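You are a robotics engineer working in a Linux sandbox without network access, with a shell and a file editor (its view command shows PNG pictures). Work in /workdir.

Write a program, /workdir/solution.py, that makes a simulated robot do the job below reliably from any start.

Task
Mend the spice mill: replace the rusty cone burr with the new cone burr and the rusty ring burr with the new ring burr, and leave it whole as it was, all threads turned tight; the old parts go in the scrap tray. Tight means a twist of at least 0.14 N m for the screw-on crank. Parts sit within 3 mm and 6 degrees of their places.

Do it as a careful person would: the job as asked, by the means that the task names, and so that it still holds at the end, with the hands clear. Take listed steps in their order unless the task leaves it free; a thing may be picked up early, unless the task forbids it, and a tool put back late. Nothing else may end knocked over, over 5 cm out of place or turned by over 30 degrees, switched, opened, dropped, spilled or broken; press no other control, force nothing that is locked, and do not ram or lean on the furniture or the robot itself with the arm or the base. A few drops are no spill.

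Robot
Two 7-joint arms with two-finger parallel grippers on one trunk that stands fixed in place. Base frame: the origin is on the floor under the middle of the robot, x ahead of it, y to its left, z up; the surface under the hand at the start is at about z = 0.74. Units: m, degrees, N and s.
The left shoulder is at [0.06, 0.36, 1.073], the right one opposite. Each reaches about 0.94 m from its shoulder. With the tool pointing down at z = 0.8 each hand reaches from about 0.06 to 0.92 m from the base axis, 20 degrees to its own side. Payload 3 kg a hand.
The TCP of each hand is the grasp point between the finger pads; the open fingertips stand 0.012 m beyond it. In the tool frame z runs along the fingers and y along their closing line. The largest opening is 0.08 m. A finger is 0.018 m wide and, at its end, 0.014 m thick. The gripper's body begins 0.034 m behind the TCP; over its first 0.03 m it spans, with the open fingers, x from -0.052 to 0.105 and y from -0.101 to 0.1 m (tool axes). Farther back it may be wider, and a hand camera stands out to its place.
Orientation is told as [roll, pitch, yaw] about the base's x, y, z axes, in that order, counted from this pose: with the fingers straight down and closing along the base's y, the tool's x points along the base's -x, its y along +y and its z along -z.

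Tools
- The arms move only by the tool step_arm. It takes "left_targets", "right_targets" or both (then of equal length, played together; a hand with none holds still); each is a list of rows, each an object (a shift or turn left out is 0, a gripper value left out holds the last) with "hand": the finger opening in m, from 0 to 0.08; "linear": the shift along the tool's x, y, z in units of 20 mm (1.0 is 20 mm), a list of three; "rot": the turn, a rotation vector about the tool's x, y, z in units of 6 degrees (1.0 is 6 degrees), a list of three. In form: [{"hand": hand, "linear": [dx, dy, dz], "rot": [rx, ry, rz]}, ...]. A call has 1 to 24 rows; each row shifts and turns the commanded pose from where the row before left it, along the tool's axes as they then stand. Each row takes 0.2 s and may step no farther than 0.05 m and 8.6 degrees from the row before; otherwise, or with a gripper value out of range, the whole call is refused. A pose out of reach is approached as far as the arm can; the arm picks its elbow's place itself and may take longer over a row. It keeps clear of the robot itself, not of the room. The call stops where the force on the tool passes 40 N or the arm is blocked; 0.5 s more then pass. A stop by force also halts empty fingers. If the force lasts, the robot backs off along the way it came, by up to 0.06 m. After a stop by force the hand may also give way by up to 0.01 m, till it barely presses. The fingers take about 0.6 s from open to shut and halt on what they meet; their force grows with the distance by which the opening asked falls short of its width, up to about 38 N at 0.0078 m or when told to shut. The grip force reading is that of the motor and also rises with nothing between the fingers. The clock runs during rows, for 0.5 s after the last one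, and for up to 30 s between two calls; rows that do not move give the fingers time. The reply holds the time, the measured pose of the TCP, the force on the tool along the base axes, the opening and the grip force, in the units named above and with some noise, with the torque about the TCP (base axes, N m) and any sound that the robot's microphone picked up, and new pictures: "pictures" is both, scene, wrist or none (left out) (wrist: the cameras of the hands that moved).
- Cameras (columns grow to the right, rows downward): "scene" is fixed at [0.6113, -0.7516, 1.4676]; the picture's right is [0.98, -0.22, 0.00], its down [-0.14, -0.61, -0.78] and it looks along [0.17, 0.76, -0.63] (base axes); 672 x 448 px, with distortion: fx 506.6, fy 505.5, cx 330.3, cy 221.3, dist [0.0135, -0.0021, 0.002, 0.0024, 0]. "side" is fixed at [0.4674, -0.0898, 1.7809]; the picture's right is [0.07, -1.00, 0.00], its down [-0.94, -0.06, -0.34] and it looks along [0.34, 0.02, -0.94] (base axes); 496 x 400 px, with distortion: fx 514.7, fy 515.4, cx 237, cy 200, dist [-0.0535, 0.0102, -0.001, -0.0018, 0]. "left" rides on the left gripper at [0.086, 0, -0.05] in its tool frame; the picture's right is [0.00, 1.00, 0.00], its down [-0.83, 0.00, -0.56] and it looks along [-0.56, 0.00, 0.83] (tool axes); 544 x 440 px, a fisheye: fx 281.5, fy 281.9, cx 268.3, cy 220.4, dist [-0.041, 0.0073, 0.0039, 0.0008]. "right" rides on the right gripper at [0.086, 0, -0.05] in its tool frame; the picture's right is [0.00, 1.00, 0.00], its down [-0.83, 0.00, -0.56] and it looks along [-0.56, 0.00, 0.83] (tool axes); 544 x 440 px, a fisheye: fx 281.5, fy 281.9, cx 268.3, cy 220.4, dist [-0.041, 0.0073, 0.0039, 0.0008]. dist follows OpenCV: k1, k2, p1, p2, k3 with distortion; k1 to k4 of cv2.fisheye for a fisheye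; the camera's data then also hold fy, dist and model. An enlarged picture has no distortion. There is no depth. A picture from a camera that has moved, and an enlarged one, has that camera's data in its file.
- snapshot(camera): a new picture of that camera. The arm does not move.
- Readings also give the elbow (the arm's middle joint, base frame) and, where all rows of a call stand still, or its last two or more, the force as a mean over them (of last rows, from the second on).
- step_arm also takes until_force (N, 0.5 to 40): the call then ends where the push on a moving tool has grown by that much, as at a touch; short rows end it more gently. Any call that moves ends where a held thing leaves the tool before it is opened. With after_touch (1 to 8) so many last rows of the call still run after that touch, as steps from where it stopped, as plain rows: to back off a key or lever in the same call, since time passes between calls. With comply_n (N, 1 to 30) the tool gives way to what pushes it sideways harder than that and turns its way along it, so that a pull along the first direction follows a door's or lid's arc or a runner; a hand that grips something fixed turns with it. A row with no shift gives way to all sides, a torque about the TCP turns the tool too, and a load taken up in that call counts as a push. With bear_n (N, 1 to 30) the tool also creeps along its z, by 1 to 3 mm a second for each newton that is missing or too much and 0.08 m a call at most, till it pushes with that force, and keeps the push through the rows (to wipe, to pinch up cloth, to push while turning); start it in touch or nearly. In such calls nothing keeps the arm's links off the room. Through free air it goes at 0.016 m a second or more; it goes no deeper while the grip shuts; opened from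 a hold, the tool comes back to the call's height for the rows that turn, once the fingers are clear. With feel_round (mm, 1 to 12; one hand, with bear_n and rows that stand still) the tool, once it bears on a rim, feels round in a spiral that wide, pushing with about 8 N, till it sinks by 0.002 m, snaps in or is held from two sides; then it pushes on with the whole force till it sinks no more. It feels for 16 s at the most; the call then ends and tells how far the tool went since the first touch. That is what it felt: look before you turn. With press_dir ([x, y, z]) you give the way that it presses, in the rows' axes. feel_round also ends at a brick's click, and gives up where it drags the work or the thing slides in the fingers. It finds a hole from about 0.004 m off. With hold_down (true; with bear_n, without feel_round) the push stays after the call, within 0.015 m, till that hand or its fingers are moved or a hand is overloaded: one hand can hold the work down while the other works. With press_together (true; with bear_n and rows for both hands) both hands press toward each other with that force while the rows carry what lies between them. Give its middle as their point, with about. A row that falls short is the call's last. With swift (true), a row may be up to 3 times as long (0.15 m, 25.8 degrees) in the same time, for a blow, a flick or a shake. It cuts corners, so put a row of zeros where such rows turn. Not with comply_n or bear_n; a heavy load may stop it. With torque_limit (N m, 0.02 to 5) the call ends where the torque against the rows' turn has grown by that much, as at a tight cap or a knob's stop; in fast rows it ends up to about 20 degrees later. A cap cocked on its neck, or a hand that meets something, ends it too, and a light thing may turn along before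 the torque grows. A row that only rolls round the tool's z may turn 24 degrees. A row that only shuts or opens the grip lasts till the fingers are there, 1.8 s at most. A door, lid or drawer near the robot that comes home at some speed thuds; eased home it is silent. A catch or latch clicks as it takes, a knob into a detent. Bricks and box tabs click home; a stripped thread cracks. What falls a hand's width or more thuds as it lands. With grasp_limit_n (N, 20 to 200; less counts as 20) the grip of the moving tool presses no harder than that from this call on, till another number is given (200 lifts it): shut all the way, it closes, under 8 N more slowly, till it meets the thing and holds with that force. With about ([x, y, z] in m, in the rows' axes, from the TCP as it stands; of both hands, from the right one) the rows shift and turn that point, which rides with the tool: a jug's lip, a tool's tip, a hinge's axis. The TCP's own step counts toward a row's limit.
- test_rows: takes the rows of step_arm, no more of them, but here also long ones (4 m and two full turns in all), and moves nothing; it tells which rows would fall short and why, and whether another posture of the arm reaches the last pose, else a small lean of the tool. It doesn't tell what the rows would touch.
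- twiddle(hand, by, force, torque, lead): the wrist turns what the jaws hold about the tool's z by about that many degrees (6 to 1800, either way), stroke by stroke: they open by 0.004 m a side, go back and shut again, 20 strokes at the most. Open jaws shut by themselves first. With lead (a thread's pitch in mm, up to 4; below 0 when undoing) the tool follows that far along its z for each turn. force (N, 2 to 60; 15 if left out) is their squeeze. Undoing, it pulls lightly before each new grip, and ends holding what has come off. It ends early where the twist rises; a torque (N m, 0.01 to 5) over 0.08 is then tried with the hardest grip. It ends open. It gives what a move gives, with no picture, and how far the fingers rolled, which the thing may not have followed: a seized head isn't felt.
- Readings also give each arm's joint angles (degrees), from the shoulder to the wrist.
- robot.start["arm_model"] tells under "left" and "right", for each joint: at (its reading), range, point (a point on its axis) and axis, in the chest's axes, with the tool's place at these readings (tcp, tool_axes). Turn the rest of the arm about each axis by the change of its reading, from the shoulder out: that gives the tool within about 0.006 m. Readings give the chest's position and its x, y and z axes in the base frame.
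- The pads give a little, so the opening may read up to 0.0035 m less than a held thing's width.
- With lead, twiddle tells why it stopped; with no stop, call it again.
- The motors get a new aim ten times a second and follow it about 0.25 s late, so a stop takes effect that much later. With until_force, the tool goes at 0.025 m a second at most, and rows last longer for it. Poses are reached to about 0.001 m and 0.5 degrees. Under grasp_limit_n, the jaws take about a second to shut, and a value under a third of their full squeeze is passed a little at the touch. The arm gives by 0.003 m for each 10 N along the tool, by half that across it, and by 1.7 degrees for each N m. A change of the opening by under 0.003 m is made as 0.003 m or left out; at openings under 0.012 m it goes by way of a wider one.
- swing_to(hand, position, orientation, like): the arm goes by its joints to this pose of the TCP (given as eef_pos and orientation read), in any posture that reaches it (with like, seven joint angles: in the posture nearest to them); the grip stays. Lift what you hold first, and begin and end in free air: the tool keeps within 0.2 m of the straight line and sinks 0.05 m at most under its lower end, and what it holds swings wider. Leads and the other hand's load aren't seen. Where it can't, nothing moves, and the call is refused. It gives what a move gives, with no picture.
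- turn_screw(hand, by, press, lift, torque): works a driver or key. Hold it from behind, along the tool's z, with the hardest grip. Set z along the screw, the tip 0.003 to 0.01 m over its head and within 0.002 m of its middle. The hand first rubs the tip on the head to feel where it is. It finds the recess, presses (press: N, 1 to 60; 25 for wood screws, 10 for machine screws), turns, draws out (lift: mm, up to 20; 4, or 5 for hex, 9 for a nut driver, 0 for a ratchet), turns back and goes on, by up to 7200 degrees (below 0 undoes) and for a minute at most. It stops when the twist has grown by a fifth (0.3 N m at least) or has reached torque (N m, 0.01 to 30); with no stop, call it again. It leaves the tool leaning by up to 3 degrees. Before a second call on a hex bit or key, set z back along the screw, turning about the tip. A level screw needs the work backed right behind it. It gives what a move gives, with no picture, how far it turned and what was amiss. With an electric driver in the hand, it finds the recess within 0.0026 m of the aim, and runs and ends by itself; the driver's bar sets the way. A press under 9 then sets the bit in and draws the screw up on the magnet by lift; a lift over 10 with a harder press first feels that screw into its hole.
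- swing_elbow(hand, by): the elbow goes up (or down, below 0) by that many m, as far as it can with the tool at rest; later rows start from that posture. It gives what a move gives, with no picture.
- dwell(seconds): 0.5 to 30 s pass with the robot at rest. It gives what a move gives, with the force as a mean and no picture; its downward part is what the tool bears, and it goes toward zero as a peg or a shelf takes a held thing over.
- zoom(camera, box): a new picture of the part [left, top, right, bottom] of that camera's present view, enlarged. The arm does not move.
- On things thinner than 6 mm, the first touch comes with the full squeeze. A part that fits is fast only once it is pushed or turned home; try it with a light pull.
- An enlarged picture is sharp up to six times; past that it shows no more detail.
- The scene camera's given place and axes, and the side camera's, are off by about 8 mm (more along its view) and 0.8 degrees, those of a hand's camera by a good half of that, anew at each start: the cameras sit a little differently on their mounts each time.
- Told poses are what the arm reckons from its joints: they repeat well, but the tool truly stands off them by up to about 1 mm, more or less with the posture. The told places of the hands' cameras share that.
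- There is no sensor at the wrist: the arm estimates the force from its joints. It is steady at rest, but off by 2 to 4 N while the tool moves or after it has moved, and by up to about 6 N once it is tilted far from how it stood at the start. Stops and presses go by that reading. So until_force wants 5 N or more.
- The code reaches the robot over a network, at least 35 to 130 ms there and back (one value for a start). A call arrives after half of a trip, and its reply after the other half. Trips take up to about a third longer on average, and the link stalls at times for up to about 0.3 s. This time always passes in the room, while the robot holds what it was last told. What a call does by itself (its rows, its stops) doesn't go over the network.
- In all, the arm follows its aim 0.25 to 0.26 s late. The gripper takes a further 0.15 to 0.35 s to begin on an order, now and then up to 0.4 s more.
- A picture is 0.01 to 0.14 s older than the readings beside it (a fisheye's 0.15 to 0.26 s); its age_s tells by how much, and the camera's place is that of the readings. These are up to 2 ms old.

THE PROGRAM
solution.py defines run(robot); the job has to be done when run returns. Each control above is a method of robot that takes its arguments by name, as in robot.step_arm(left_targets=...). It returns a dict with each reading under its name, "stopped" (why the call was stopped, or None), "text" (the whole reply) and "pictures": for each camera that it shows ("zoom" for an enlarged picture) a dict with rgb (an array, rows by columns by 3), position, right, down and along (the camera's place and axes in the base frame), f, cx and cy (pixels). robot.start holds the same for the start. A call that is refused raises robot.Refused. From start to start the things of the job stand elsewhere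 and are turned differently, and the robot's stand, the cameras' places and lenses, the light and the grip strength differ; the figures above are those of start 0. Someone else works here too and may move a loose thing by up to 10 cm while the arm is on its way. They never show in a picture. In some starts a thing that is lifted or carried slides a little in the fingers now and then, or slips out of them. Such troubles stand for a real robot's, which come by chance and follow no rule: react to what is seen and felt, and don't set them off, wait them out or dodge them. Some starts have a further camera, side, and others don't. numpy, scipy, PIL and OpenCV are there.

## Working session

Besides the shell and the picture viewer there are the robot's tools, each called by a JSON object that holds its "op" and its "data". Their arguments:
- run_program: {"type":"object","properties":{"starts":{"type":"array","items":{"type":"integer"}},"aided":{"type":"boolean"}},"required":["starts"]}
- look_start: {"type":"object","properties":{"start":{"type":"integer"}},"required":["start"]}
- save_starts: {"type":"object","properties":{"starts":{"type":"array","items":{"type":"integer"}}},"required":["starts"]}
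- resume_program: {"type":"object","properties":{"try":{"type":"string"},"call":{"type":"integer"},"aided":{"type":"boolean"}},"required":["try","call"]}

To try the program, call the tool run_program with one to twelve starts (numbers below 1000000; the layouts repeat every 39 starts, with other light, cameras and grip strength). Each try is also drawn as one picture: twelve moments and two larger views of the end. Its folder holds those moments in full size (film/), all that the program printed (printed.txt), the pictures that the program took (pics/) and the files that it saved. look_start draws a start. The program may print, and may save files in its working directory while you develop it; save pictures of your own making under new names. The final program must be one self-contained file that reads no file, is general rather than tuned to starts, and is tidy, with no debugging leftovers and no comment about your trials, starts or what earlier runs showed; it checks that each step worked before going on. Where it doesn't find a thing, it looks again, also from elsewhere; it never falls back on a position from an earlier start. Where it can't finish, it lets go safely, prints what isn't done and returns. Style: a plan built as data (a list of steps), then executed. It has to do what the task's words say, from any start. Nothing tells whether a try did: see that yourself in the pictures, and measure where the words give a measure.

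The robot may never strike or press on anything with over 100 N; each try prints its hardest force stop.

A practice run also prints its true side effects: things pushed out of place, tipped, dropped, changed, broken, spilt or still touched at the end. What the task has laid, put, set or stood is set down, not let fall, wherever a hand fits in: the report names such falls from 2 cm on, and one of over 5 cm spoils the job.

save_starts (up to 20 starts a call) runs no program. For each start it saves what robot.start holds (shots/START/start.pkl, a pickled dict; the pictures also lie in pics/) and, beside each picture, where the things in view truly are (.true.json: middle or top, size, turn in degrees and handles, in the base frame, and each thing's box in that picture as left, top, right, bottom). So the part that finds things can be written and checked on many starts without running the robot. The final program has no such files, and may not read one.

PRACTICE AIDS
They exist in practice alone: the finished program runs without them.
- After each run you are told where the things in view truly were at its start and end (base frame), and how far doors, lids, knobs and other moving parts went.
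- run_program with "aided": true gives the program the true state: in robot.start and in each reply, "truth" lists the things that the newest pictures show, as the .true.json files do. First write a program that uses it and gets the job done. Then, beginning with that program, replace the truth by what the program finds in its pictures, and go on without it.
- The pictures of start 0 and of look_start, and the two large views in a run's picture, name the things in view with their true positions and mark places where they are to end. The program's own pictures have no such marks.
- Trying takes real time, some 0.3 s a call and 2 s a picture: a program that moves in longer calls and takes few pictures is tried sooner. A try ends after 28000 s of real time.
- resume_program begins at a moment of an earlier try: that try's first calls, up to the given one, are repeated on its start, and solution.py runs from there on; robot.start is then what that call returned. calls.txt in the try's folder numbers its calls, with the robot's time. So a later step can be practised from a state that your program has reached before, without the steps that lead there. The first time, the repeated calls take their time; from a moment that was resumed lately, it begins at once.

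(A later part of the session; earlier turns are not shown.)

{"op": "run_program", "data": {"starts": [1,3,5,7,8,9,10,11,13,14,16,17], "aided": true}}

```text
start 1: the program ran to its end; ended at 587 s after 439 calls; force stops 0; side effects: none; picture: runs/014_start1/film.png
truly, at the start (base frame, m): spice mill middle [0.569, -0.043, 0.824], turned -82.0 degrees; new cone burr middle [0.773, -0.311, 0.761], turned -4.0 degrees; new ring burr middle [0.65, -0.191, 0.752], turned 51.0 degrees; hopper middle [0.572, -0.042, 0.865], turned -82.0 degrees; screw-on crank middle [0.602, -0.039, 0.915], turned -82.0 degrees; rusty cone burr middle [0.572, -0.042, 0.849], turned -82.0 degrees; rusty ring burr middle [0.572, -0.042, 0.84], turned -82.0 degrees; scrap top [0.675, 0.27, 0.744], turned -90.0 degrees; scrap tray middle [0.675, 0.27, 0.752], turned -90.0 degrees
truly, at the end (base frame, m): spice mill middle [0.569, -0.043, 0.824], turned -83.0 degrees; new cone burr middle [0.572, -0.043, 0.849], turned 1.0 degrees; new ring burr middle [0.572, -0.043, 0.84], turned 51.0 degrees; hopper middle [0.572, -0.043, 0.865], turned -82.0 degrees; screw-on crank middle [0.602, -0.039, 0.915], turned -84.0 degrees; rusty cone burr middle [0.636, 0.252, 0.765], turned 129.0 degrees; rusty ring burr middle [0.675, 0.288, 0.756], turned -21.0 degrees; scrap top [0.675, 0.27, 0.744], turned -90.0 degrees; scrap tray middle [0.675, 0.27, 0.752], turned -90.0 degrees
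The mill is mended.

start 3: the program ran to its end; ended at 652 s after 451 calls; force stops 0; side effects: none; picture: runs/014_start3/film.png
truly, at the start (base frame, m): spice mill middle [0.649, -0.116, 0.824], turned -104.0 degrees; new cone burr middle [0.596, -0.326, 0.761], turned -107.0 degrees; new ring burr middle [0.778, -0.186, 0.752], turned -175.0 degrees; hopper middle [0.652, -0.116, 0.865], turned -104.0 degrees; screw-on crank middle [0.681, -0.123, 0.915], turned -104.0 degrees; rusty cone burr middle [0.652, -0.116, 0.849], turned -104.0 degrees; rusty ring burr middle [0.652, -0.116, 0.84], turned -104.0 degrees; scrap top [0.675, 0.22, 0.744], turned -90.0 degrees
truly, at the end (base frame, m): spice mill middle [0.649, -0.115, 0.824], turned -104.0 degrees; new cone burr middle [0.652, -0.116, 0.849], turned -111.0 degrees; new ring burr middle [0.653, -0.116, 0.84], turned 10.0 degrees; hopper middle [0.653, -0.116, 0.865], turned -104.0 degrees; screw-on crank middle [0.681, -0.124, 0.915], turned -106.0 degrees; rusty cone burr middle [0.636, 0.203, 0.765], turned 61.0 degrees; rusty ring burr middle [0.675, 0.238, 0.756], turned -80.0 degrees; scrap top [0.675, 0.22, 0.744], turned -90.0 degrees; leaflet middle [0.937, -0.052, 0.873], turned -91.0 degrees; scrap tray middle [0.675, 0.22, 0.752], turned -90.0 degrees
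The mill is mended.

start 5: the program ran to its end; ended at 593 s after 441 calls; force stops 0; side effects: none; picture: runs/014_start5/film.png
truly, at the start (base frame, m): spice mill middle [0.632, 0.055, 0.824], turned -94.0 degrees; new cone burr middle [0.761, -0.216, 0.761], turned -91.0 degrees; new ring burr middle [0.627, -0.187, 0.752], turned -150.0 degrees; hopper middle [0.635, 0.054, 0.865], turned -94.0 degrees; screw-on crank middle [0.665, 0.052, 0.915], turned -94.0 degrees; rusty cone burr middle [0.635, 0.054, 0.849], turned -94.0 degrees; rusty ring burr middle [0.635, 0.054, 0.84], turned -94.0 degrees; scrap top [0.675, 0.22, 0.744], turned -90.0 degrees
truly, at the end (base frame, m): spice mill middle [0.632, 0.054, 0.824], turned -94.0 degrees; new cone burr middle [0.635, 0.054, 0.849], turned -90.0 degrees; new ring burr middle [0.635, 0.054, 0.84], turned -150.0 degrees; hopper middle [0.635, 0.053, 0.865], turned -88.0 degrees; screw-on crank middle [0.665, 0.051, 0.915], turned -96.0 degrees; rusty cone burr middle [0.636, 0.202, 0.765], turned -30.0 degrees; rusty ring burr middle [0.676, 0.238, 0.756], turned -41.0 degrees; scrap top [0.675, 0.22, 0.744], turned -90.0 degrees; scrap tray middle [0.675, 0.22, 0.752], turned -90.0 degrees; leaflet middle [0.988, -0.082, 0.873], turned -76.0 degrees
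The mill is mended.

start 7: the program ran to its end; ended at 584 s after 421 calls; force stops 0; side effects: none; picture: runs/014_start7/film.png
truly, at the start (base frame, m): spice mill middle [0.732, -0.063, 0.824], turned -133.0 degrees; new cone burr middle [0.56, -0.385, 0.761], turned -102.0 degrees; new ring burr middle [0.634, -0.268, 0.752], turned 50.0 degrees; hopper middle [0.734, -0.065, 0.865], turned -133.0 degrees; screw-on crank middle [0.756, -0.086, 0.915], turned -133.0 degrees; rusty cone burr middle [0.734, -0.065, 0.849], turned -133.0 degrees; rusty ring burr middle [0.734, -0.065, 0.84], turned -133.0 degrees; scrap top [0.675, 0.17, 0.744], turned -90.0 degrees; scrap tray middle [0.675, 0.17, 0.752], turned -90.0 degrees
truly, at the end (base frame, m): spice mill middle [0.732, -0.063, 0.824], turned -133.0 degrees; new cone burr middle [0.734, -0.065, 0.849], turned -110.0 degrees; new ring burr middle [0.734, -0.065, 0.84], turned 49.0 degrees; hopper middle [0.734, -0.066, 0.865], turned -132.0 degrees; screw-on crank middle [0.756, -0.086, 0.915], turned -134.0 degrees; rusty cone burr middle [0.636, 0.153, 0.765], turned 4.0 degrees; rusty ring burr middle [0.676, 0.187, 0.756], turned -132.0 degrees; scrap top [0.675, 0.17, 0.744], turned -90.0 degrees; leaflet middle [1.036, -0.118, 0.873], turned -91.0 degrees; scrap tray middle [0.675, 0.17, 0.752], turned -90.0 degrees
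The mill is mended.

start 8: the program ran to its end; ended at 598 s after 442 calls; force stops 0; side effects: none; picture: runs/014_start8/film.png
truly, at the start (base frame, m): spice mill middle [0.62, -0.058, 0.824], turned -103.0 degrees; new cone burr middle [0.745, -0.002, 0.761], turned -82.0 degrees; new ring burr middle [0.587, -0.221, 0.752], turned -161.0 degrees; hopper middle [0.623, -0.059, 0.865], turned -103.0 degrees; screw-on crank middle [0.653, -0.066, 0.915], turned -103.0 degrees; rusty cone burr middle [0.623, -0.059, 0.849], turned -103.0 degrees; rusty ring burr middle [0.623, -0.059, 0.84], turned -103.0 degrees; scrap top [0.675, 0.22, 0.744], turned -90.0 degrees
truly, at the end (base frame, m): spice mill middle [0.62, -0.058, 0.824], turned -103.0 degrees; new cone burr middle [0.623, -0.058, 0.849], turned -78.0 degrees; new ring burr middle [0.623, -0.059, 0.84], turned -160.0 degrees; hopper middle [0.623, -0.058, 0.865], turned -103.0 degrees; screw-on crank middle [0.653, -0.066, 0.915], turned -104.0 degrees; rusty cone burr middle [0.635, 0.202, 0.765], turned 79.0 degrees; rusty ring burr middle [0.675, 0.239, 0.756], turned -60.0 degrees; scrap top [0.675, 0.22, 0.744], turned -90.0 degrees; leaflet middle [0.956, -0.13, 0.873], turned -81.0 degrees; scrap tray middle [0.675, 0.22, 0.752], turned -90.0 degrees
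The mill is mended.

start 9: the program ran to its end; ended at 624 s after 453 calls; force stops 0; side effects: none; picture: runs/014_start9/film.png
truly, at the start (base frame, m): spice mill middle [0.606, -0.019, 0.824], turned -106.0 degrees; new cone burr middle [0.617, -0.194, 0.761], turned -132.0 degrees; new ring burr middle [0.471, -0.143, 0.752], turned 120.0 degrees; hopper middle [0.609, -0.019, 0.865], turned -106.0 degrees; screw-on crank middle [0.638, -0.028, 0.915], turned -106.0 degrees; rusty cone burr middle [0.609, -0.019, 0.849], turned -106.0 degrees; rusty ring burr middle [0.609, -0.019, 0.84], turned -106.0 degrees; scrap top [0.675, 0.22, 0.744], turned -90.0 degrees; scrap tray middle [0.675, 0.22, 0.752], turned -90.0 degrees
truly, at the end (base frame, m): spice mill middle [0.606, -0.019, 0.824], turned -106.0 degrees; new cone burr middle [0.609, -0.019, 0.849], turned -131.0 degrees; new ring burr middle [0.609, -0.019, 0.84], turned 120.0 degrees; hopper middle [0.608, -0.02, 0.865], turned -106.0 degrees; screw-on crank middle [0.638, -0.029, 0.915], turned -108.0 degrees; rusty cone burr middle [0.635, 0.2, 0.765], turned 86.0 degrees; rusty ring burr middle [0.676, 0.238, 0.756], turned -50.0 degrees; scrap top [0.676, 0.22, 0.744], turned -90.0 degrees; scrap tray middle [0.676, 0.22, 0.752], turned -90.0 degrees; leaflet middle [0.96, -0.108, 0.873], turned -104.0 degrees
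The mill is mended.

start 10: the program ran to its end; ended at 617 s after 433 calls; force stops 0; side effects: none; picture: runs/014_start10/film.png
truly, at the start (base frame, m): spice mill middle [0.791, -0.113, 0.824], turned -21.0 degrees; new cone burr middle [0.523, -0.11, 0.761], turned 156.0 degrees; new ring burr middle [0.629, -0.353, 0.752], turned -133.0 degrees; hopper middle [0.792, -0.11, 0.865], turned -21.0 degrees; screw-on crank middle [0.803, -0.082, 0.915], turned -21.0 degrees; rusty cone burr middle [0.792, -0.11, 0.849], turned -21.0 degrees; rusty ring burr middle [0.792, -0.11, 0.84], turned -21.0 degrees; scrap top [0.725, 0.17, 0.744], turned -90.0 degrees
truly, at the end (base frame, m): spice mill middle [0.791, -0.113, 0.824], turned -21.0 degrees; new cone burr middle [0.792, -0.11, 0.849], turned -119.0 degrees; new ring burr middle [0.792, -0.11, 0.84], turned -120.0 degrees; hopper middle [0.792, -0.11, 0.865], turned -21.0 degrees; screw-on crank middle [0.804, -0.082, 0.915], turned -22.0 degrees; rusty cone burr middle [0.685, 0.188, 0.765], turned -34.0 degrees; rusty ring burr middle [0.726, 0.153, 0.756], turned 60.0 degrees; scrap top [0.726, 0.17, 0.744], turned -90.0 degrees; leaflet middle [1.068, -0.257, 0.873], turned -94.0 degrees; scrap tray middle [0.726, 0.17, 0.752], turned -90.0 degrees
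The mill is mended.

start 11: the program ran to its end; ended at 344 s after 233 calls; force stops 0; side effects: cm cone worn was dropped, not set down; picture: runs/014_start11/film.png
truly, at the start (base frame, m): spice mill middle [0.532, 0.027, 0.824], turned -138.0 degrees; new cone burr middle [0.579, -0.119, 0.761], turned -67.0 degrees; new ring burr middle [0.478, -0.266, 0.752], turned 7.0 degrees; hopper middle [0.534, 0.025, 0.865], turned -138.0 degrees; screw-on crank middle [0.555, 0.002, 0.915], turned -138.0 degrees; rusty cone burr middle [0.534, 0.025, 0.849], turned -138.0 degrees; rusty ring burr middle [0.534, 0.025, 0.84], turned -138.0 degrees; scrap top [0.575, 0.27, 0.744], turned -90.0 degrees
truly, at the end (base frame, m): spice mill middle [0.532, 0.027, 0.824], turned -138.0 degrees; new cone burr middle [0.579, -0.119, 0.761], turned -67.0 degrees; new ring burr middle [0.478, -0.266, 0.752], turned 7.0 degrees; hopper middle [0.379, 0.175, 0.771], turned 55.0 degrees; screw-on crank middle [0.639, -0.398, 0.759], turned 45.0 degrees; rusty cone burr middle [0.421, 0.24, 0.751], turned -120.0 degrees; rusty ring burr middle [0.576, 0.292, 0.756], turned 17.0 degrees; scrap top [0.572, 0.28, 0.744], turned -97.0 degrees; scrap tray middle [0.572, 0.28, 0.752], turned -97.0 degrees; leaflet middle [0.822, -0.088, 0.873], turned -87.0 degrees
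Stopped: fell over. Not done: [('move', 'rusty cone', 'tray'), ('move', 'new cone', 'mill'), ('move', 'new ring', 'mill'), ('move', 'hopper', 'mill'), ('move', 'crank', 'mill')]

start 13: the program ran to its end; ended at 602 s after 444 calls; force stops 0; side effects: none; picture: runs/014_start13/film.png
truly, at the start (base frame, m): spice mill middle [0.565, -0.054, 0.824], turned -77.0 degrees; new cone burr middle [0.754, -0.163, 0.761], turned 54.0 degrees; new ring burr middle [0.719, -0.008, 0.752], turned 93.0 degrees; hopper middle [0.568, -0.053, 0.865], turned -77.0 degrees; screw-on crank middle [0.598, -0.046, 0.915], turned -77.0 degrees; rusty cone burr middle [0.568, -0.053, 0.849], turned -77.0 degrees; rusty ring burr middle [0.568, -0.053, 0.84], turned -77.0 degrees; scrap top [0.675, 0.27, 0.744], turned -90.0 degrees; scrap tray middle [0.675, 0.27, 0.752], turned -90.0 degrees
truly, at the end (base frame, m): spice mill middle [0.565, -0.054, 0.824], turned -77.0 degrees; new cone burr middle [0.569, -0.054, 0.849], turned 48.0 degrees; new ring burr middle [0.569, -0.054, 0.84], turned 94.0 degrees; hopper middle [0.569, -0.054, 0.865], turned -74.0 degrees; screw-on crank middle [0.598, -0.048, 0.915], turned -79.0 degrees; rusty cone burr middle [0.635, 0.252, 0.765], turned 136.0 degrees; rusty ring burr middle [0.675, 0.289, 0.756], turned -6.0 degrees; scrap top [0.675, 0.27, 0.744], turned -90.0 degrees; scrap tray middle [0.675, 0.27, 0.752], turned -90.0 degrees
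The mill is mended.

start 14: the program ran to its end; ended at 611 s after 432 calls; force stops 0; side effects: none; picture: runs/014_start14/film.png
truly, at the start (base frame, m): spice mill middle [0.769, 0.029, 0.824], turned -41.0 degrees; new cone burr middle [0.593, 0.006, 0.761], turned 124.0 degrees; new ring burr middle [0.789, -0.175, 0.752], turned 25.0 degrees; hopper middle [0.771, 0.031, 0.865], turned -41.0 degrees; screw-on crank middle [0.791, 0.055, 0.915], turned -41.0 degrees; rusty cone burr middle [0.771, 0.031, 0.849], turned -41.0 degrees; rusty ring burr middle [0.771, 0.031, 0.84], turned -41.0 degrees; scrap top [0.725, 0.27, 0.744], turned -90.0 degrees
truly, at the end (base frame, m): spice mill middle [0.769, 0.029, 0.824], turned -41.0 degrees; new cone burr middle [0.771, 0.032, 0.849], turned 119.0 degrees; new ring burr middle [0.771, 0.032, 0.84], turned 20.0 degrees; hopper middle [0.771, 0.032, 0.865], turned -40.0 degrees; screw-on crank middle [0.792, 0.054, 0.915], turned -43.0 degrees; rusty cone burr middle [0.688, 0.253, 0.765], turned 100.0 degrees; rusty ring burr middle [0.725, 0.287, 0.756], turned -39.0 degrees; scrap top [0.726, 0.27, 0.744], turned -90.0 degrees; scrap tray middle [0.726, 0.27, 0.752], turned -90.0 degrees; leaflet middle [1.048, -0.108, 0.873], turned -71.0 degrees
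The mill is mended.

start 16: the program ran to its end; ended at 652 s after 451 calls; force stops 0; side effects: none; picture: runs/014_start16/film.png
truly, at the start (base frame, m): spice mill middle [0.511, -0.013, 0.824], turned -40.0 degrees; new cone burr middle [0.65, -0.063, 0.761], turned -1.0 degrees; new ring burr middle [0.59, -0.229, 0.752], turned -141.0 degrees; hopper middle [0.513, -0.011, 0.865], turned -40.0 degrees; screw-on crank middle [0.533, 0.013, 0.915], turned -40.0 degrees; rusty cone burr middle [0.513, -0.011, 0.849], turned -40.0 degrees; rusty ring burr middle [0.513, -0.011, 0.84], turned -40.0 degrees; scrap top [0.625, 0.22, 0.744], turned -90.0 degrees; scrap tray middle [0.625, 0.22, 0.752], turned -90.0 degrees
truly, at the end (base frame, m): spice mill middle [0.511, -0.013, 0.824], turned -40.0 degrees; new cone burr middle [0.513, -0.011, 0.849], turned 0.0 degrees; new ring burr middle [0.513, -0.011, 0.84], turned -141.0 degrees; hopper middle [0.513, -0.01, 0.865], turned -40.0 degrees; screw-on crank middle [0.533, 0.012, 0.915], turned -41.0 degrees; rusty cone burr middle [0.585, 0.203, 0.765], turned -140.0 degrees; rusty ring burr middle [0.625, 0.238, 0.756], turned 77.0 degrees; scrap top [0.625, 0.22, 0.744], turned -90.0 degrees; scrap tray middle [0.625, 0.22, 0.752], turned -90.0 degrees; leaflet middle [0.871, 0.023, 0.873], turned -102.0 degrees
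The mill is mended.

start 17: the program ran to its end; ended at 632 s after 452 calls; force stops 0; side effects: none; picture: runs/014_start17/film.png
truly, at the start (base frame, m): spice mill middle [0.633, -0.096, 0.824], turned -36.0 degrees; new cone burr middle [0.794, -0.245, 0.761], turned 75.0 degrees; new ring burr middle [0.726, -0.391, 0.752], turned -18.0 degrees; hopper middle [0.635, -0.093, 0.865], turned -36.0 degrees; screw-on crank middle [0.652, -0.069, 0.915], turned -36.0 degrees; rusty cone burr middle [0.635, -0.093, 0.849], turned -36.0 degrees; rusty ring burr middle [0.635, -0.093, 0.84], turned -36.0 degrees; scrap top [0.725, 0.17, 0.744], turned -90.0 degrees
truly, at the end (base frame, m): spice mill middle [0.633, -0.096, 0.824], turned -36.0 degrees; new cone burr middle [0.635, -0.093, 0.849], turned 80.0 degrees; new ring burr middle [0.635, -0.093, 0.84], turned -28.0 degrees; hopper middle [0.635, -0.094, 0.865], turned -50.0 degrees; screw-on crank middle [0.654, -0.069, 0.915], turned -39.0 degrees; rusty cone burr middle [0.685, 0.151, 0.765], turned 147.0 degrees; rusty ring burr middle [0.726, 0.186, 0.756], turned 0.0 degrees; scrap top [0.725, 0.17, 0.744], turned -90.0 degrees; scrap tray middle [0.725, 0.17, 0.752], turned -90.0 degrees; leaflet middle [1.05, -0.084, 0.873], turned -74.0 degrees
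The mill is mended.
```

```bash
cd /workdir/src; wc -l *.py; cat a_head.py b_arm.py
```

```text
   76 a_head.py
  172 b_arm.py
   36 c_view.py
   42 d_things.py
   72 dev_aided.py
   53 e_room.py
  143 g_plan.py
  184 h_job.py
  778 total
"""Mend the spice mill: take it apart, swap both burrs, and build it up again.

Everything is found with the hand cameras, which are first calibrated on the hopper's rim.
A hand pose is [x, y, z, yaw, tilt] of the middle of the pads; a positive tilt raises the camera.
Lengths are in metres and angles in degrees.
"""
import cv2
import numpy as np
from scipy.optimize import least_squares
from scipy.spatial.transform import Rotation

PLAN = [
    ("survey",),
    ("calibrate", "left"),
    ("calibrate", "right"),
    ("move", "crank", "table"),
    ("move", "hopper", "table"),
    ("move", "rusty ring", "tray"),
    ("move", "rusty cone", "tray"),
    ("move", "new cone", "mill"),
    ("move", "new ring", "mill"),
    ("move", "hopper", "mill"),
    ("move", "crank", "mill"),
]

TABLE = 0.74
TRAVEL = TABLE + 0.26       # height at which a hand and its load clear everything
PLATE = TABLE + 0.088       # top plate of the mill
SHAFT = TABLE + 0.168       # tip of the shaft
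TRAY_FLOOR = TABLE + 0.004
PITCH, THREAD = 0.00125, 6 * 360
STROKE = 270                # a whole number of the flutes in the crank's hub
LEAN = 45                   # tilt that keeps the palm off the shaft while a burr is held
TOUCH = 7                   # force that counts as a touch, in N
PAD = 0.003                 # from the TCP to the middle of the pads
# turn from the arm's heading, tilt, height of the hand, shift to its side
CALIBRATION_VIEWS = [(0, 0, TRAVEL + 0.12, 0), (0, 0, TRAVEL, 0.05), (80, 0, TRAVEL, -0.04),
                     (160, 0, TRAVEL + 0.02, 0), (170, LEAN, TRAVEL, 0.04), (100, LEAN, TRAVEL + 0.04, -0.03)]
UP = np.array([0.0, 0.0, 1.0])


class Trouble(Exception):
    """A step did not work as planned."""


def wrap(angle, period=360):
    return (angle + period / 2) % period - period / 2


def rotation(yaw, tilt=0.0):
    """Rotation matrices for a tilt about y followed by a turn about z."""
    angles = np.stack(np.broadcast_arrays(yaw, tilt), -1)
    matrices = Rotation.from_euler("ZY", angles.reshape(-1, 2), degrees=True).as_matrix()
    return matrices.reshape(angles.shape[:-1] + (3, 3))


def tool_axes(pose):
    return rotation(pose[..., 3], pose[..., 4]) * [-1, 1, -1]


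def at_height(pose, z):
    pose = np.array(pose, float)
    pose[..., 2] = z
    return pose


def grid(*axes):
    return np.stack(np.meshgrid(*axes, indexing="ij"), -1).reshape(-1, len(axes))


def between(start, end, step=0.04, turn=8.0):
    """Evenly spaced poses that lead from start (left out) to end."""
    change = end - start
    count = max(np.linalg.norm(change[..., :3], axis=-1).max() / step,
                np.linalg.norm(change[..., 3:], axis=-1).max() / turn, 1)
    return list(np.linspace(start, end, int(np.ceil(count)) + 1)[1:])


class Arm:
    """Readings, kinematics and motions of one arm."""

    def __init__(self, robot, hand):
        self.robot, self.hand = robot, hand
        self.side = 1 if hand == "left" else -1
        self.model = {key: np.array(value) for key, value in robot.start["arm_model"][hand].items()}
        self.chest = np.array(robot.start["chest position"])
        self.mount = np.zeros(6)
        self.pose = np.zeros(5)
        self.read(robot.start)
        self.first_view, self.first_pose = View(self, robot.start["pictures"][hand]), (self.pose[:3], self.axes)
        self.home = np.array([0.44, 0.4 * self.side, TRAVEL + 0.1, 0, 0])
        joints = self.joints[None]
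        for pose in between(self.pose, self.home, 0.01):
            joints = self.follow(joints, pose[None])[0]
        self.home_joints = joints[0]

    def read(self, reply):
        value = lambda name: np.array(reply[f"{self.hand}_{name}"], float)
        turned = Rotation.from_euler("xyz", value("orientation"), degrees=True)
        yaw, tilt, _ = turned.as_euler("ZYX", degrees=True)
        self.axes = turned.as_matrix() * [-1, 1, -1]
        self.pose = np.array([*value("eef_pos") + PAD * self.axes[:, 2],
                              self.pose[3] + wrap(yaw - self.pose[3]), tilt])
        self.joints = value("joint angles")
        self.width = float(value("gripper_width"))
        self.twist = value("torque")[2]

    def chain(self, joints):
        """Pad position, tool axes, and each joint's point and axis, for many postures at once."""
        model = self.model
        turn, shift = np.tile(np.eye(3), (len(joints), 1, 1)), self.chest
        points, axes = [], []
        for angle, point, axis in zip(np.radians(joints - model["at"]).T, model["point"], model["axis"]):
            points.append(shift + turn @ point)
            axes.append(turn @ axis)
            turn = turn @ Rotation.from_rotvec(np.outer(angle, axis)).as_matrix()
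            shift = points[-1] - turn @ point
        tool = turn @ model["tool_axes"].T
        return shift + turn @ model["tcp"] + PAD * tool[..., 2], tool, np.stack(points, 1), np.stack(axes, 1)

    def follow(self, joints, poses):
        """Postures for poses near those of the given ones, and the degrees that their joints have to spare."""
        low, high = self.model["range"].T.copy()
        low[3] = 30     # the elbow is stretched here
        wanted = tool_axes(poses)
        damping = np.diag([1e-4, 1e-4, 2e-3, 1e-4, 1e-4, 1e-4, 1e-4])
        for _ in range(3):
            place, tool, points, axes = self.chain(joints)
            turn = Rotation.from_matrix(wanted @ tool.swapaxes(1, 2)).as_rotvec()
            error = np.hstack([poses[:, :3] - place, 0.3 * turn])
            slopes = np.concatenate([np.cross(axes, place[:, None] - points), 0.3 * axes], 2)
            pull = slopes @ error[..., None]
            pull[:, 2, 0] -= 2e-4 * np.radians(joints[:, 2])
            change = np.linalg.solve(slopes @ slopes.swapaxes(1, 2) + damping, pull)[..., 0]
            joints = np.clip(joints + np.degrees(change).clip(-15, 15), low, high)
        spare = np.minimum(joints - low, high - joints).min(1)
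        return joints, np.where(np.linalg.norm(error, axis=1) < 0.004, spare, -1.0)

    def rows(self, poses):
        """The rows that lead from the present pose through the given ones."""
        rows, place, axes = [], self.pose[:3] - PAD * self.axes[:, 2], self.axes
        for pose in poses:
            next_axes = tool_axes(pose)
            next_place = pose[:3] - PAD * next_axes[:, 2]
            turn = Rotation.from_matrix(axes.T @ next_axes).as_rotvec(degrees=True)
            rows.append({"linear": (axes.T @ (next_place - place) / 0.02).tolist(), "rot": (turn / 6).tolist()})
            place, axes = next_place, next_axes
        return rows

    def play(self, rows, yaw=None, **options):
        """Play rows that end at the given yaw; gives the reason for a stop, or None."""
        before = self.pose[3], self.joints[6]
        reply = self.robot.step_arm(**{f"{self.hand}_targets": rows}, **options)
        self.read(reply)
        if yaw is None or reply["stopped"]:
            yaw = before[0] + self.side * (self.joints[6] - before[1])
        self.pose[3] = yaw + wrap(self.pose[3] - yaw)
        return reply["stopped"]

    def through(self, *ends):
        """Move through free air along straight lines, and come to rest."""
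        poses = [self.pose]
        for end in ends:
            poses += between(poses[-1], end, turn=7.5)
        poses = poses[1:] + poses[-1:] * 2
        rows = self.rows(poses)
        for first in range(0, len(rows), 24):
            stop = self.play(rows[first:first + 24], poses[first:first + 24][-1][3])
            if stop:
                raise Trouble(f"the {self.hand} arm was stopped: {stop}")

    def settle(self, pose):
        """Move to a pose nearby and correct what is left over."""
        for _ in range(3):
            self.through(pose)
            if np.linalg.norm(self.pose[:3] - pose[:3]) < 0.0005:
                return
        if np.linalg.norm(self.pose[:3] - pose[:3]) > 0.003:
            raise Trouble(f"the {self.hand} hand does not reach its place")

    def travel(self, pose):
        """Rise, then cross the table to a pose that is high enough."""
        self.through(at_height(self.pose, max(self.pose[2], TRAVEL)), pose)

    def go_home(self):
        """Rise, draw back, and swing into the resting posture."""
        if np.abs(self.joints - self.home_joints).max() < 10:
            return
        self.through(at_height(self.pose, max(self.pose[2], TRAVEL)))
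        self.play(self.rows(between(self.pose, self.pose + (self.home - self.pose) * [0.3, 0.3, 0.7, 0, 0])))
        reply = self.robot.swing_to(hand=self.hand, position=(self.home[:3] + PAD * UP).tolist(),
                                    orientation=[0, 0, 0], like=self.home_joints.tolist())
        self.pose[3] = 0
        self.read(reply)
        if reply["stopped"]:
            raise Trouble(f"the {self.hand} arm was stopped: {reply['stopped']}")

    def probe(self, z, step=0.005):
        """Move straight up or down to a height; tells whether a touch ended it early."""
        while abs(z - self.pose[2]) > 0.0015:
            poses = between(self.pose, at_height(self.pose, z), step)
            if self.play(self.rows(poses[:24]), until_force=TOUCH):
                self.rest()
                return True
            if len(poses) <= 24:
                break
        return False

    def feel(self):
        """Bear down and feel round for the hole that the held part belongs in."""
        self.play([{}] * 3, bear_n=8, feel_round=5, press_dir=(self.axes.T @ -UP).tolist())

    def rest(self):
        self.play([{}] * 2)

    def grip(self, width):
        self.play([{"hand": width}, {}, {}])

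    def roll(self, angle, lead=0.0, per_row=24, **options):
        """Turn the upright hand, anticlockwise from above, rising by lead with each turn."""
        count = int(np.ceil(abs(angle) / per_row))
        row = {"rot": [0, 0, -angle / count / 6], "linear": [0, 0, -lead * angle / 360 / count / 0.02]}
        return self.play([row] * count, self.pose[3] + angle, **options)

    def roll_room(self):
        """How far the upright hand can still turn clockwise and anticlockwise."""
        return np.abs(np.sort(self.side * (self.model["range"][6] - self.joints[6])))

    def snapshot(self):
        return View(self, self.robot.snapshot(camera=self.hand)["pictures"][self.hand])

    def pixels(self, pose, points):
        """Where points would lie in the camera's picture with the hand at a pose."""
        place, axes = self.first_pose
        return self.first_view.project(place + (points - pose[:3]) @ tool_axes(pose) @ axes.T)

    def shows(self, pose, point):
        """Whether the camera would have a point well in view, clear of the fingers."""
        column, row = self.pixels(pose, point) / self.first_view.size
        return 0.2 < column < 0.8 and 0.15 < row < 0.6

    def look(self, point, radius):
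        """An enlarged picture of the ball of that radius round a point."""
        pixels = self.pixels(self.pose, point + radius * np.vstack([np.eye(3), -np.eye(3), grid(*[[-0.57, 0.57]] * 3)]))
        size = self.first_view.size
        low = np.clip(pixels.min(0), 20, size - 60)
        box = [int(edge) for edge in (*low, *np.clip(pixels.max(0), low + 40, size - 20))]
        return View(self, self.robot.zoom(camera=self.hand, box=box)["pictures"]["zoom"])
```

```bash
cd /workdir/src; cat c_view.py d_things.py e_room.py
```

```text
class View:
    """One picture of a hand camera, with its geometry."""

    def __init__(self, arm, picture):
        self.arm, self.rgb = arm, np.asarray(picture["rgb"])
        self.told_place = np.array(picture["position"], float)
        told = np.column_stack([picture["right"], picture["down"], picture["along"]])
        self.told_axes = Rotation.from_matrix(told).as_matrix()
        self.focal = np.array([picture["f"], picture.get("fy", picture["f"])])
        self.centre = np.array([picture["cx"], picture["cy"]])
        self.fisheye = picture["dist"] if picture.get("model") == "fisheye" else None
        self.size = np.array(self.rgb.shape[1::-1])
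        self.shade = np.sqrt(self.rgb.astype(np.float32) / 255 + 0.02)

    def frame(self):
        """Place and axes of the camera, corrected for how it sits on its mount."""
        shift, turn = self.arm.mount[:3], self.arm.mount[3:]
        return self.told_place + self.told_axes @ shift, self.told_axes @ Rotation.from_rotvec(turn).as_matrix()

    def project(self, points):
        place, axes = self.frame()
        local = (points - place) @ axes
        if self.fisheye is None:
            return local[..., :2] / np.maximum(local[..., 2:], 1e-3) * self.focal + self.centre
        across = np.hypot(local[..., :1], local[..., 1:2]) + 1e-9
        angle = np.arctan2(across, local[..., 2:])
        angle = angle * np.polyval([*self.fisheye[::-1], 1], angle ** 2)
        return local[..., :2] / across * angle * self.focal + self.centre

    def sample(self, image, pixels):
        """Values of an image at pixels (an array of at least three dimensions); zero outside."""
        flat = pixels.reshape(-1, *pixels.shape[-2:]).astype(np.float32)
        values = cv2.remap(image, flat, None, cv2.INTER_LINEAR)
        return values.reshape(pixels.shape[:-1] + image.shape[2:])


class Thing:
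    """Something on the table; place is the middle of its foot."""

    def __init__(self, name, where, **measures):
        self.name, self.where = name, where
        self.place, self.yaw = None, 0.0
        self.__dict__.update(measures)

    def blocks(self):
        """Blocks (middle, yaw, half sizes, corner radius, top) that cover it."""
        if self.name == "mill":
            return [(self.place, self.yaw, 0.066, 0.008, TABLE + 0.05), (self.place, self.yaw, 0.06, 0.003, PLATE),
                    (self.place, 0, 0, 0.005, SHAFT)]
        if self.name == "tray":
            walls = (((0.078, 0), (0, 0.058)), ((0, 0.058), (0.078, 0)))
            return [(self.place + side * rotation(self.yaw) @ [*middle, 0], self.yaw, half, 0.002, TABLE + 0.018)
                    for middle, half in walls for side in (-1, 1)]
        return [(self.place, 0, 0, self.radius, self.place[2] + self.height)]


def make_things():
    """seat: height of the foot on the mill; entry: how far above that the part meets the mill;
    hold: height of the pads above the foot; turns: yaws of the hand, from the part's, that grip it."""
    ring = dict(radius=0.023, height=0.024, seat=PLATE, entry=0.02, hold=0.022, width=0.0455, opening=0.07,
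                tilt=LEAN, turns=np.arange(0, 360, 10), keyed=False)
    cone = dict(radius=0.0145, height=0.042, seat=PLATE, entry=0.08, hold=0.037, width=0.0164, opening=0.045,
                tilt=LEAN, turns=np.arange(0, 360, 10), keyed=False)
    things = [
        Thing("mill", "table"),
        Thing("tray", "table"),
        Thing("crank", "mill", radius=0.078, height=0.038, seat=PLATE + 0.068, entry=0.012, hold=0.018,
              width=0.0272, opening=0.044, tilt=0, turns=np.array([75, 105, 255, 285]), keyed=True),
        Thing("hopper", "mill", radius=0.051, height=0.062, seat=PLATE + 0.006, entry=0.03, hold=0.055,
              width=0.0217, opening=0.038, tilt=0, turns=np.array([0, 180]), keyed=True),
        Thing("rusty ring", "mill", **ring),
        Thing("rusty cone", "mill", **cone),
        Thing("new ring", "table", **ring),
        Thing("new cone", "table", **cone),
    ]
    return {thing.name: thing for thing in things}


class TableMap:
    """The table from above: where it is bare, and where pale, tall things (the leaflet, walls) stand."""

    CELL = 0.004
    CORNER = np.array([0.15, -0.9])

    def __init__(self):
        self.cells = self.CORNER + self.CELL * grid(np.arange(280), np.arange(420)).reshape(280, 420, 2)
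        self.bare = np.zeros(self.cells.shape[:2], bool)
        self.pale = self.bare.copy()

    def top_view(self, view, image):
        return view.sample(image, view.project(np.dstack([self.cells, np.full(self.bare.shape, TABLE)])))

    def add(self, view):
        colour = np.log(self.top_view(view, cv2.GaussianBlur(view.rgb.astype(np.float32), (0, 0), 1)) + 4)
        middle = (np.abs(self.cells - [0.6, 0]) < [0.18, 0.45]).all(-1) & (colour.max(-1) > 3)
        red, green, blue = np.moveaxis(colour - np.median(colour[middle], 0), -1, 0)
        bare = (green - red > -0.09) & (green - blue > -0.12) & (green > -1)
        self.bare |= bare
        self.pale |= ~bare & (np.minimum(green, blue) > -0.5)
        tall = cv2.morphologyEx(np.uint8(self.pale & ~self.bare), cv2.MORPH_OPEN, np.ones((7, 7)))
        taken = cv2.morphologyEx(np.uint8(~self.bare), cv2.MORPH_OPEN, np.ones((3, 3)))
        self.to_tall, self.to_taken = (self.CELL * cv2.distanceTransform(1 - mask, cv2.DIST_L2, 5)
                                       for mask in (tall, taken))

    def lookup(self, layer, points):
        index = np.round((points[..., :2] - self.CORNER) / self.CELL).astype(int).clip(0, np.array(layer.shape) - 1)
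        return layer[index[..., 0], index[..., 1]]

    def gap(self, points):
        """Distance of points from the tall things, which lean back a little."""
        height = points[..., 2] - TABLE
        away = self.lookup(self.to_tall, points)
        return np.maximum(away + 0.3 * np.minimum(height, 0.27), height - 0.27)


def hand_balls(opening):
    """Balls [x, y, z, radius] that cover the hand, in tool axes from the middle of the pads."""
    balls = [(0, side * (opening / 2 + y), z, 0.013) for side in (-1, 1) for y, z in ((0.005, 0), (0.016, -0.022))]
    balls += [(0, y, z, 0.029) for y in np.linspace(-0.078, 0.078, 7) for z in (-0.064, -0.098)]
    balls += [(-0.04, 0, -0.061, 0.019), (-0.04, 0, -0.08, 0.019), (0.092, 0, -0.071, 0.03),
              (0, 0, -0.14, 0.05), (0, -0.06, -0.145, 0.035), (0, 0, -0.19, 0.06)]
    return np.array(balls)


def block_gap(points, middle, yaw, half, radius, top):
    """Distance of points from an upright block with rounded corners that stands on the table."""
    local = (points[..., :2] - middle[:2]) @ rotation(yaw)[:2, :2]
    across = np.linalg.norm(np.maximum(np.abs(local) - half, 0), axis=-1) - radius
    return np.hypot(np.maximum(across, 0), np.maximum(points[..., 2] - top, 0))
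```

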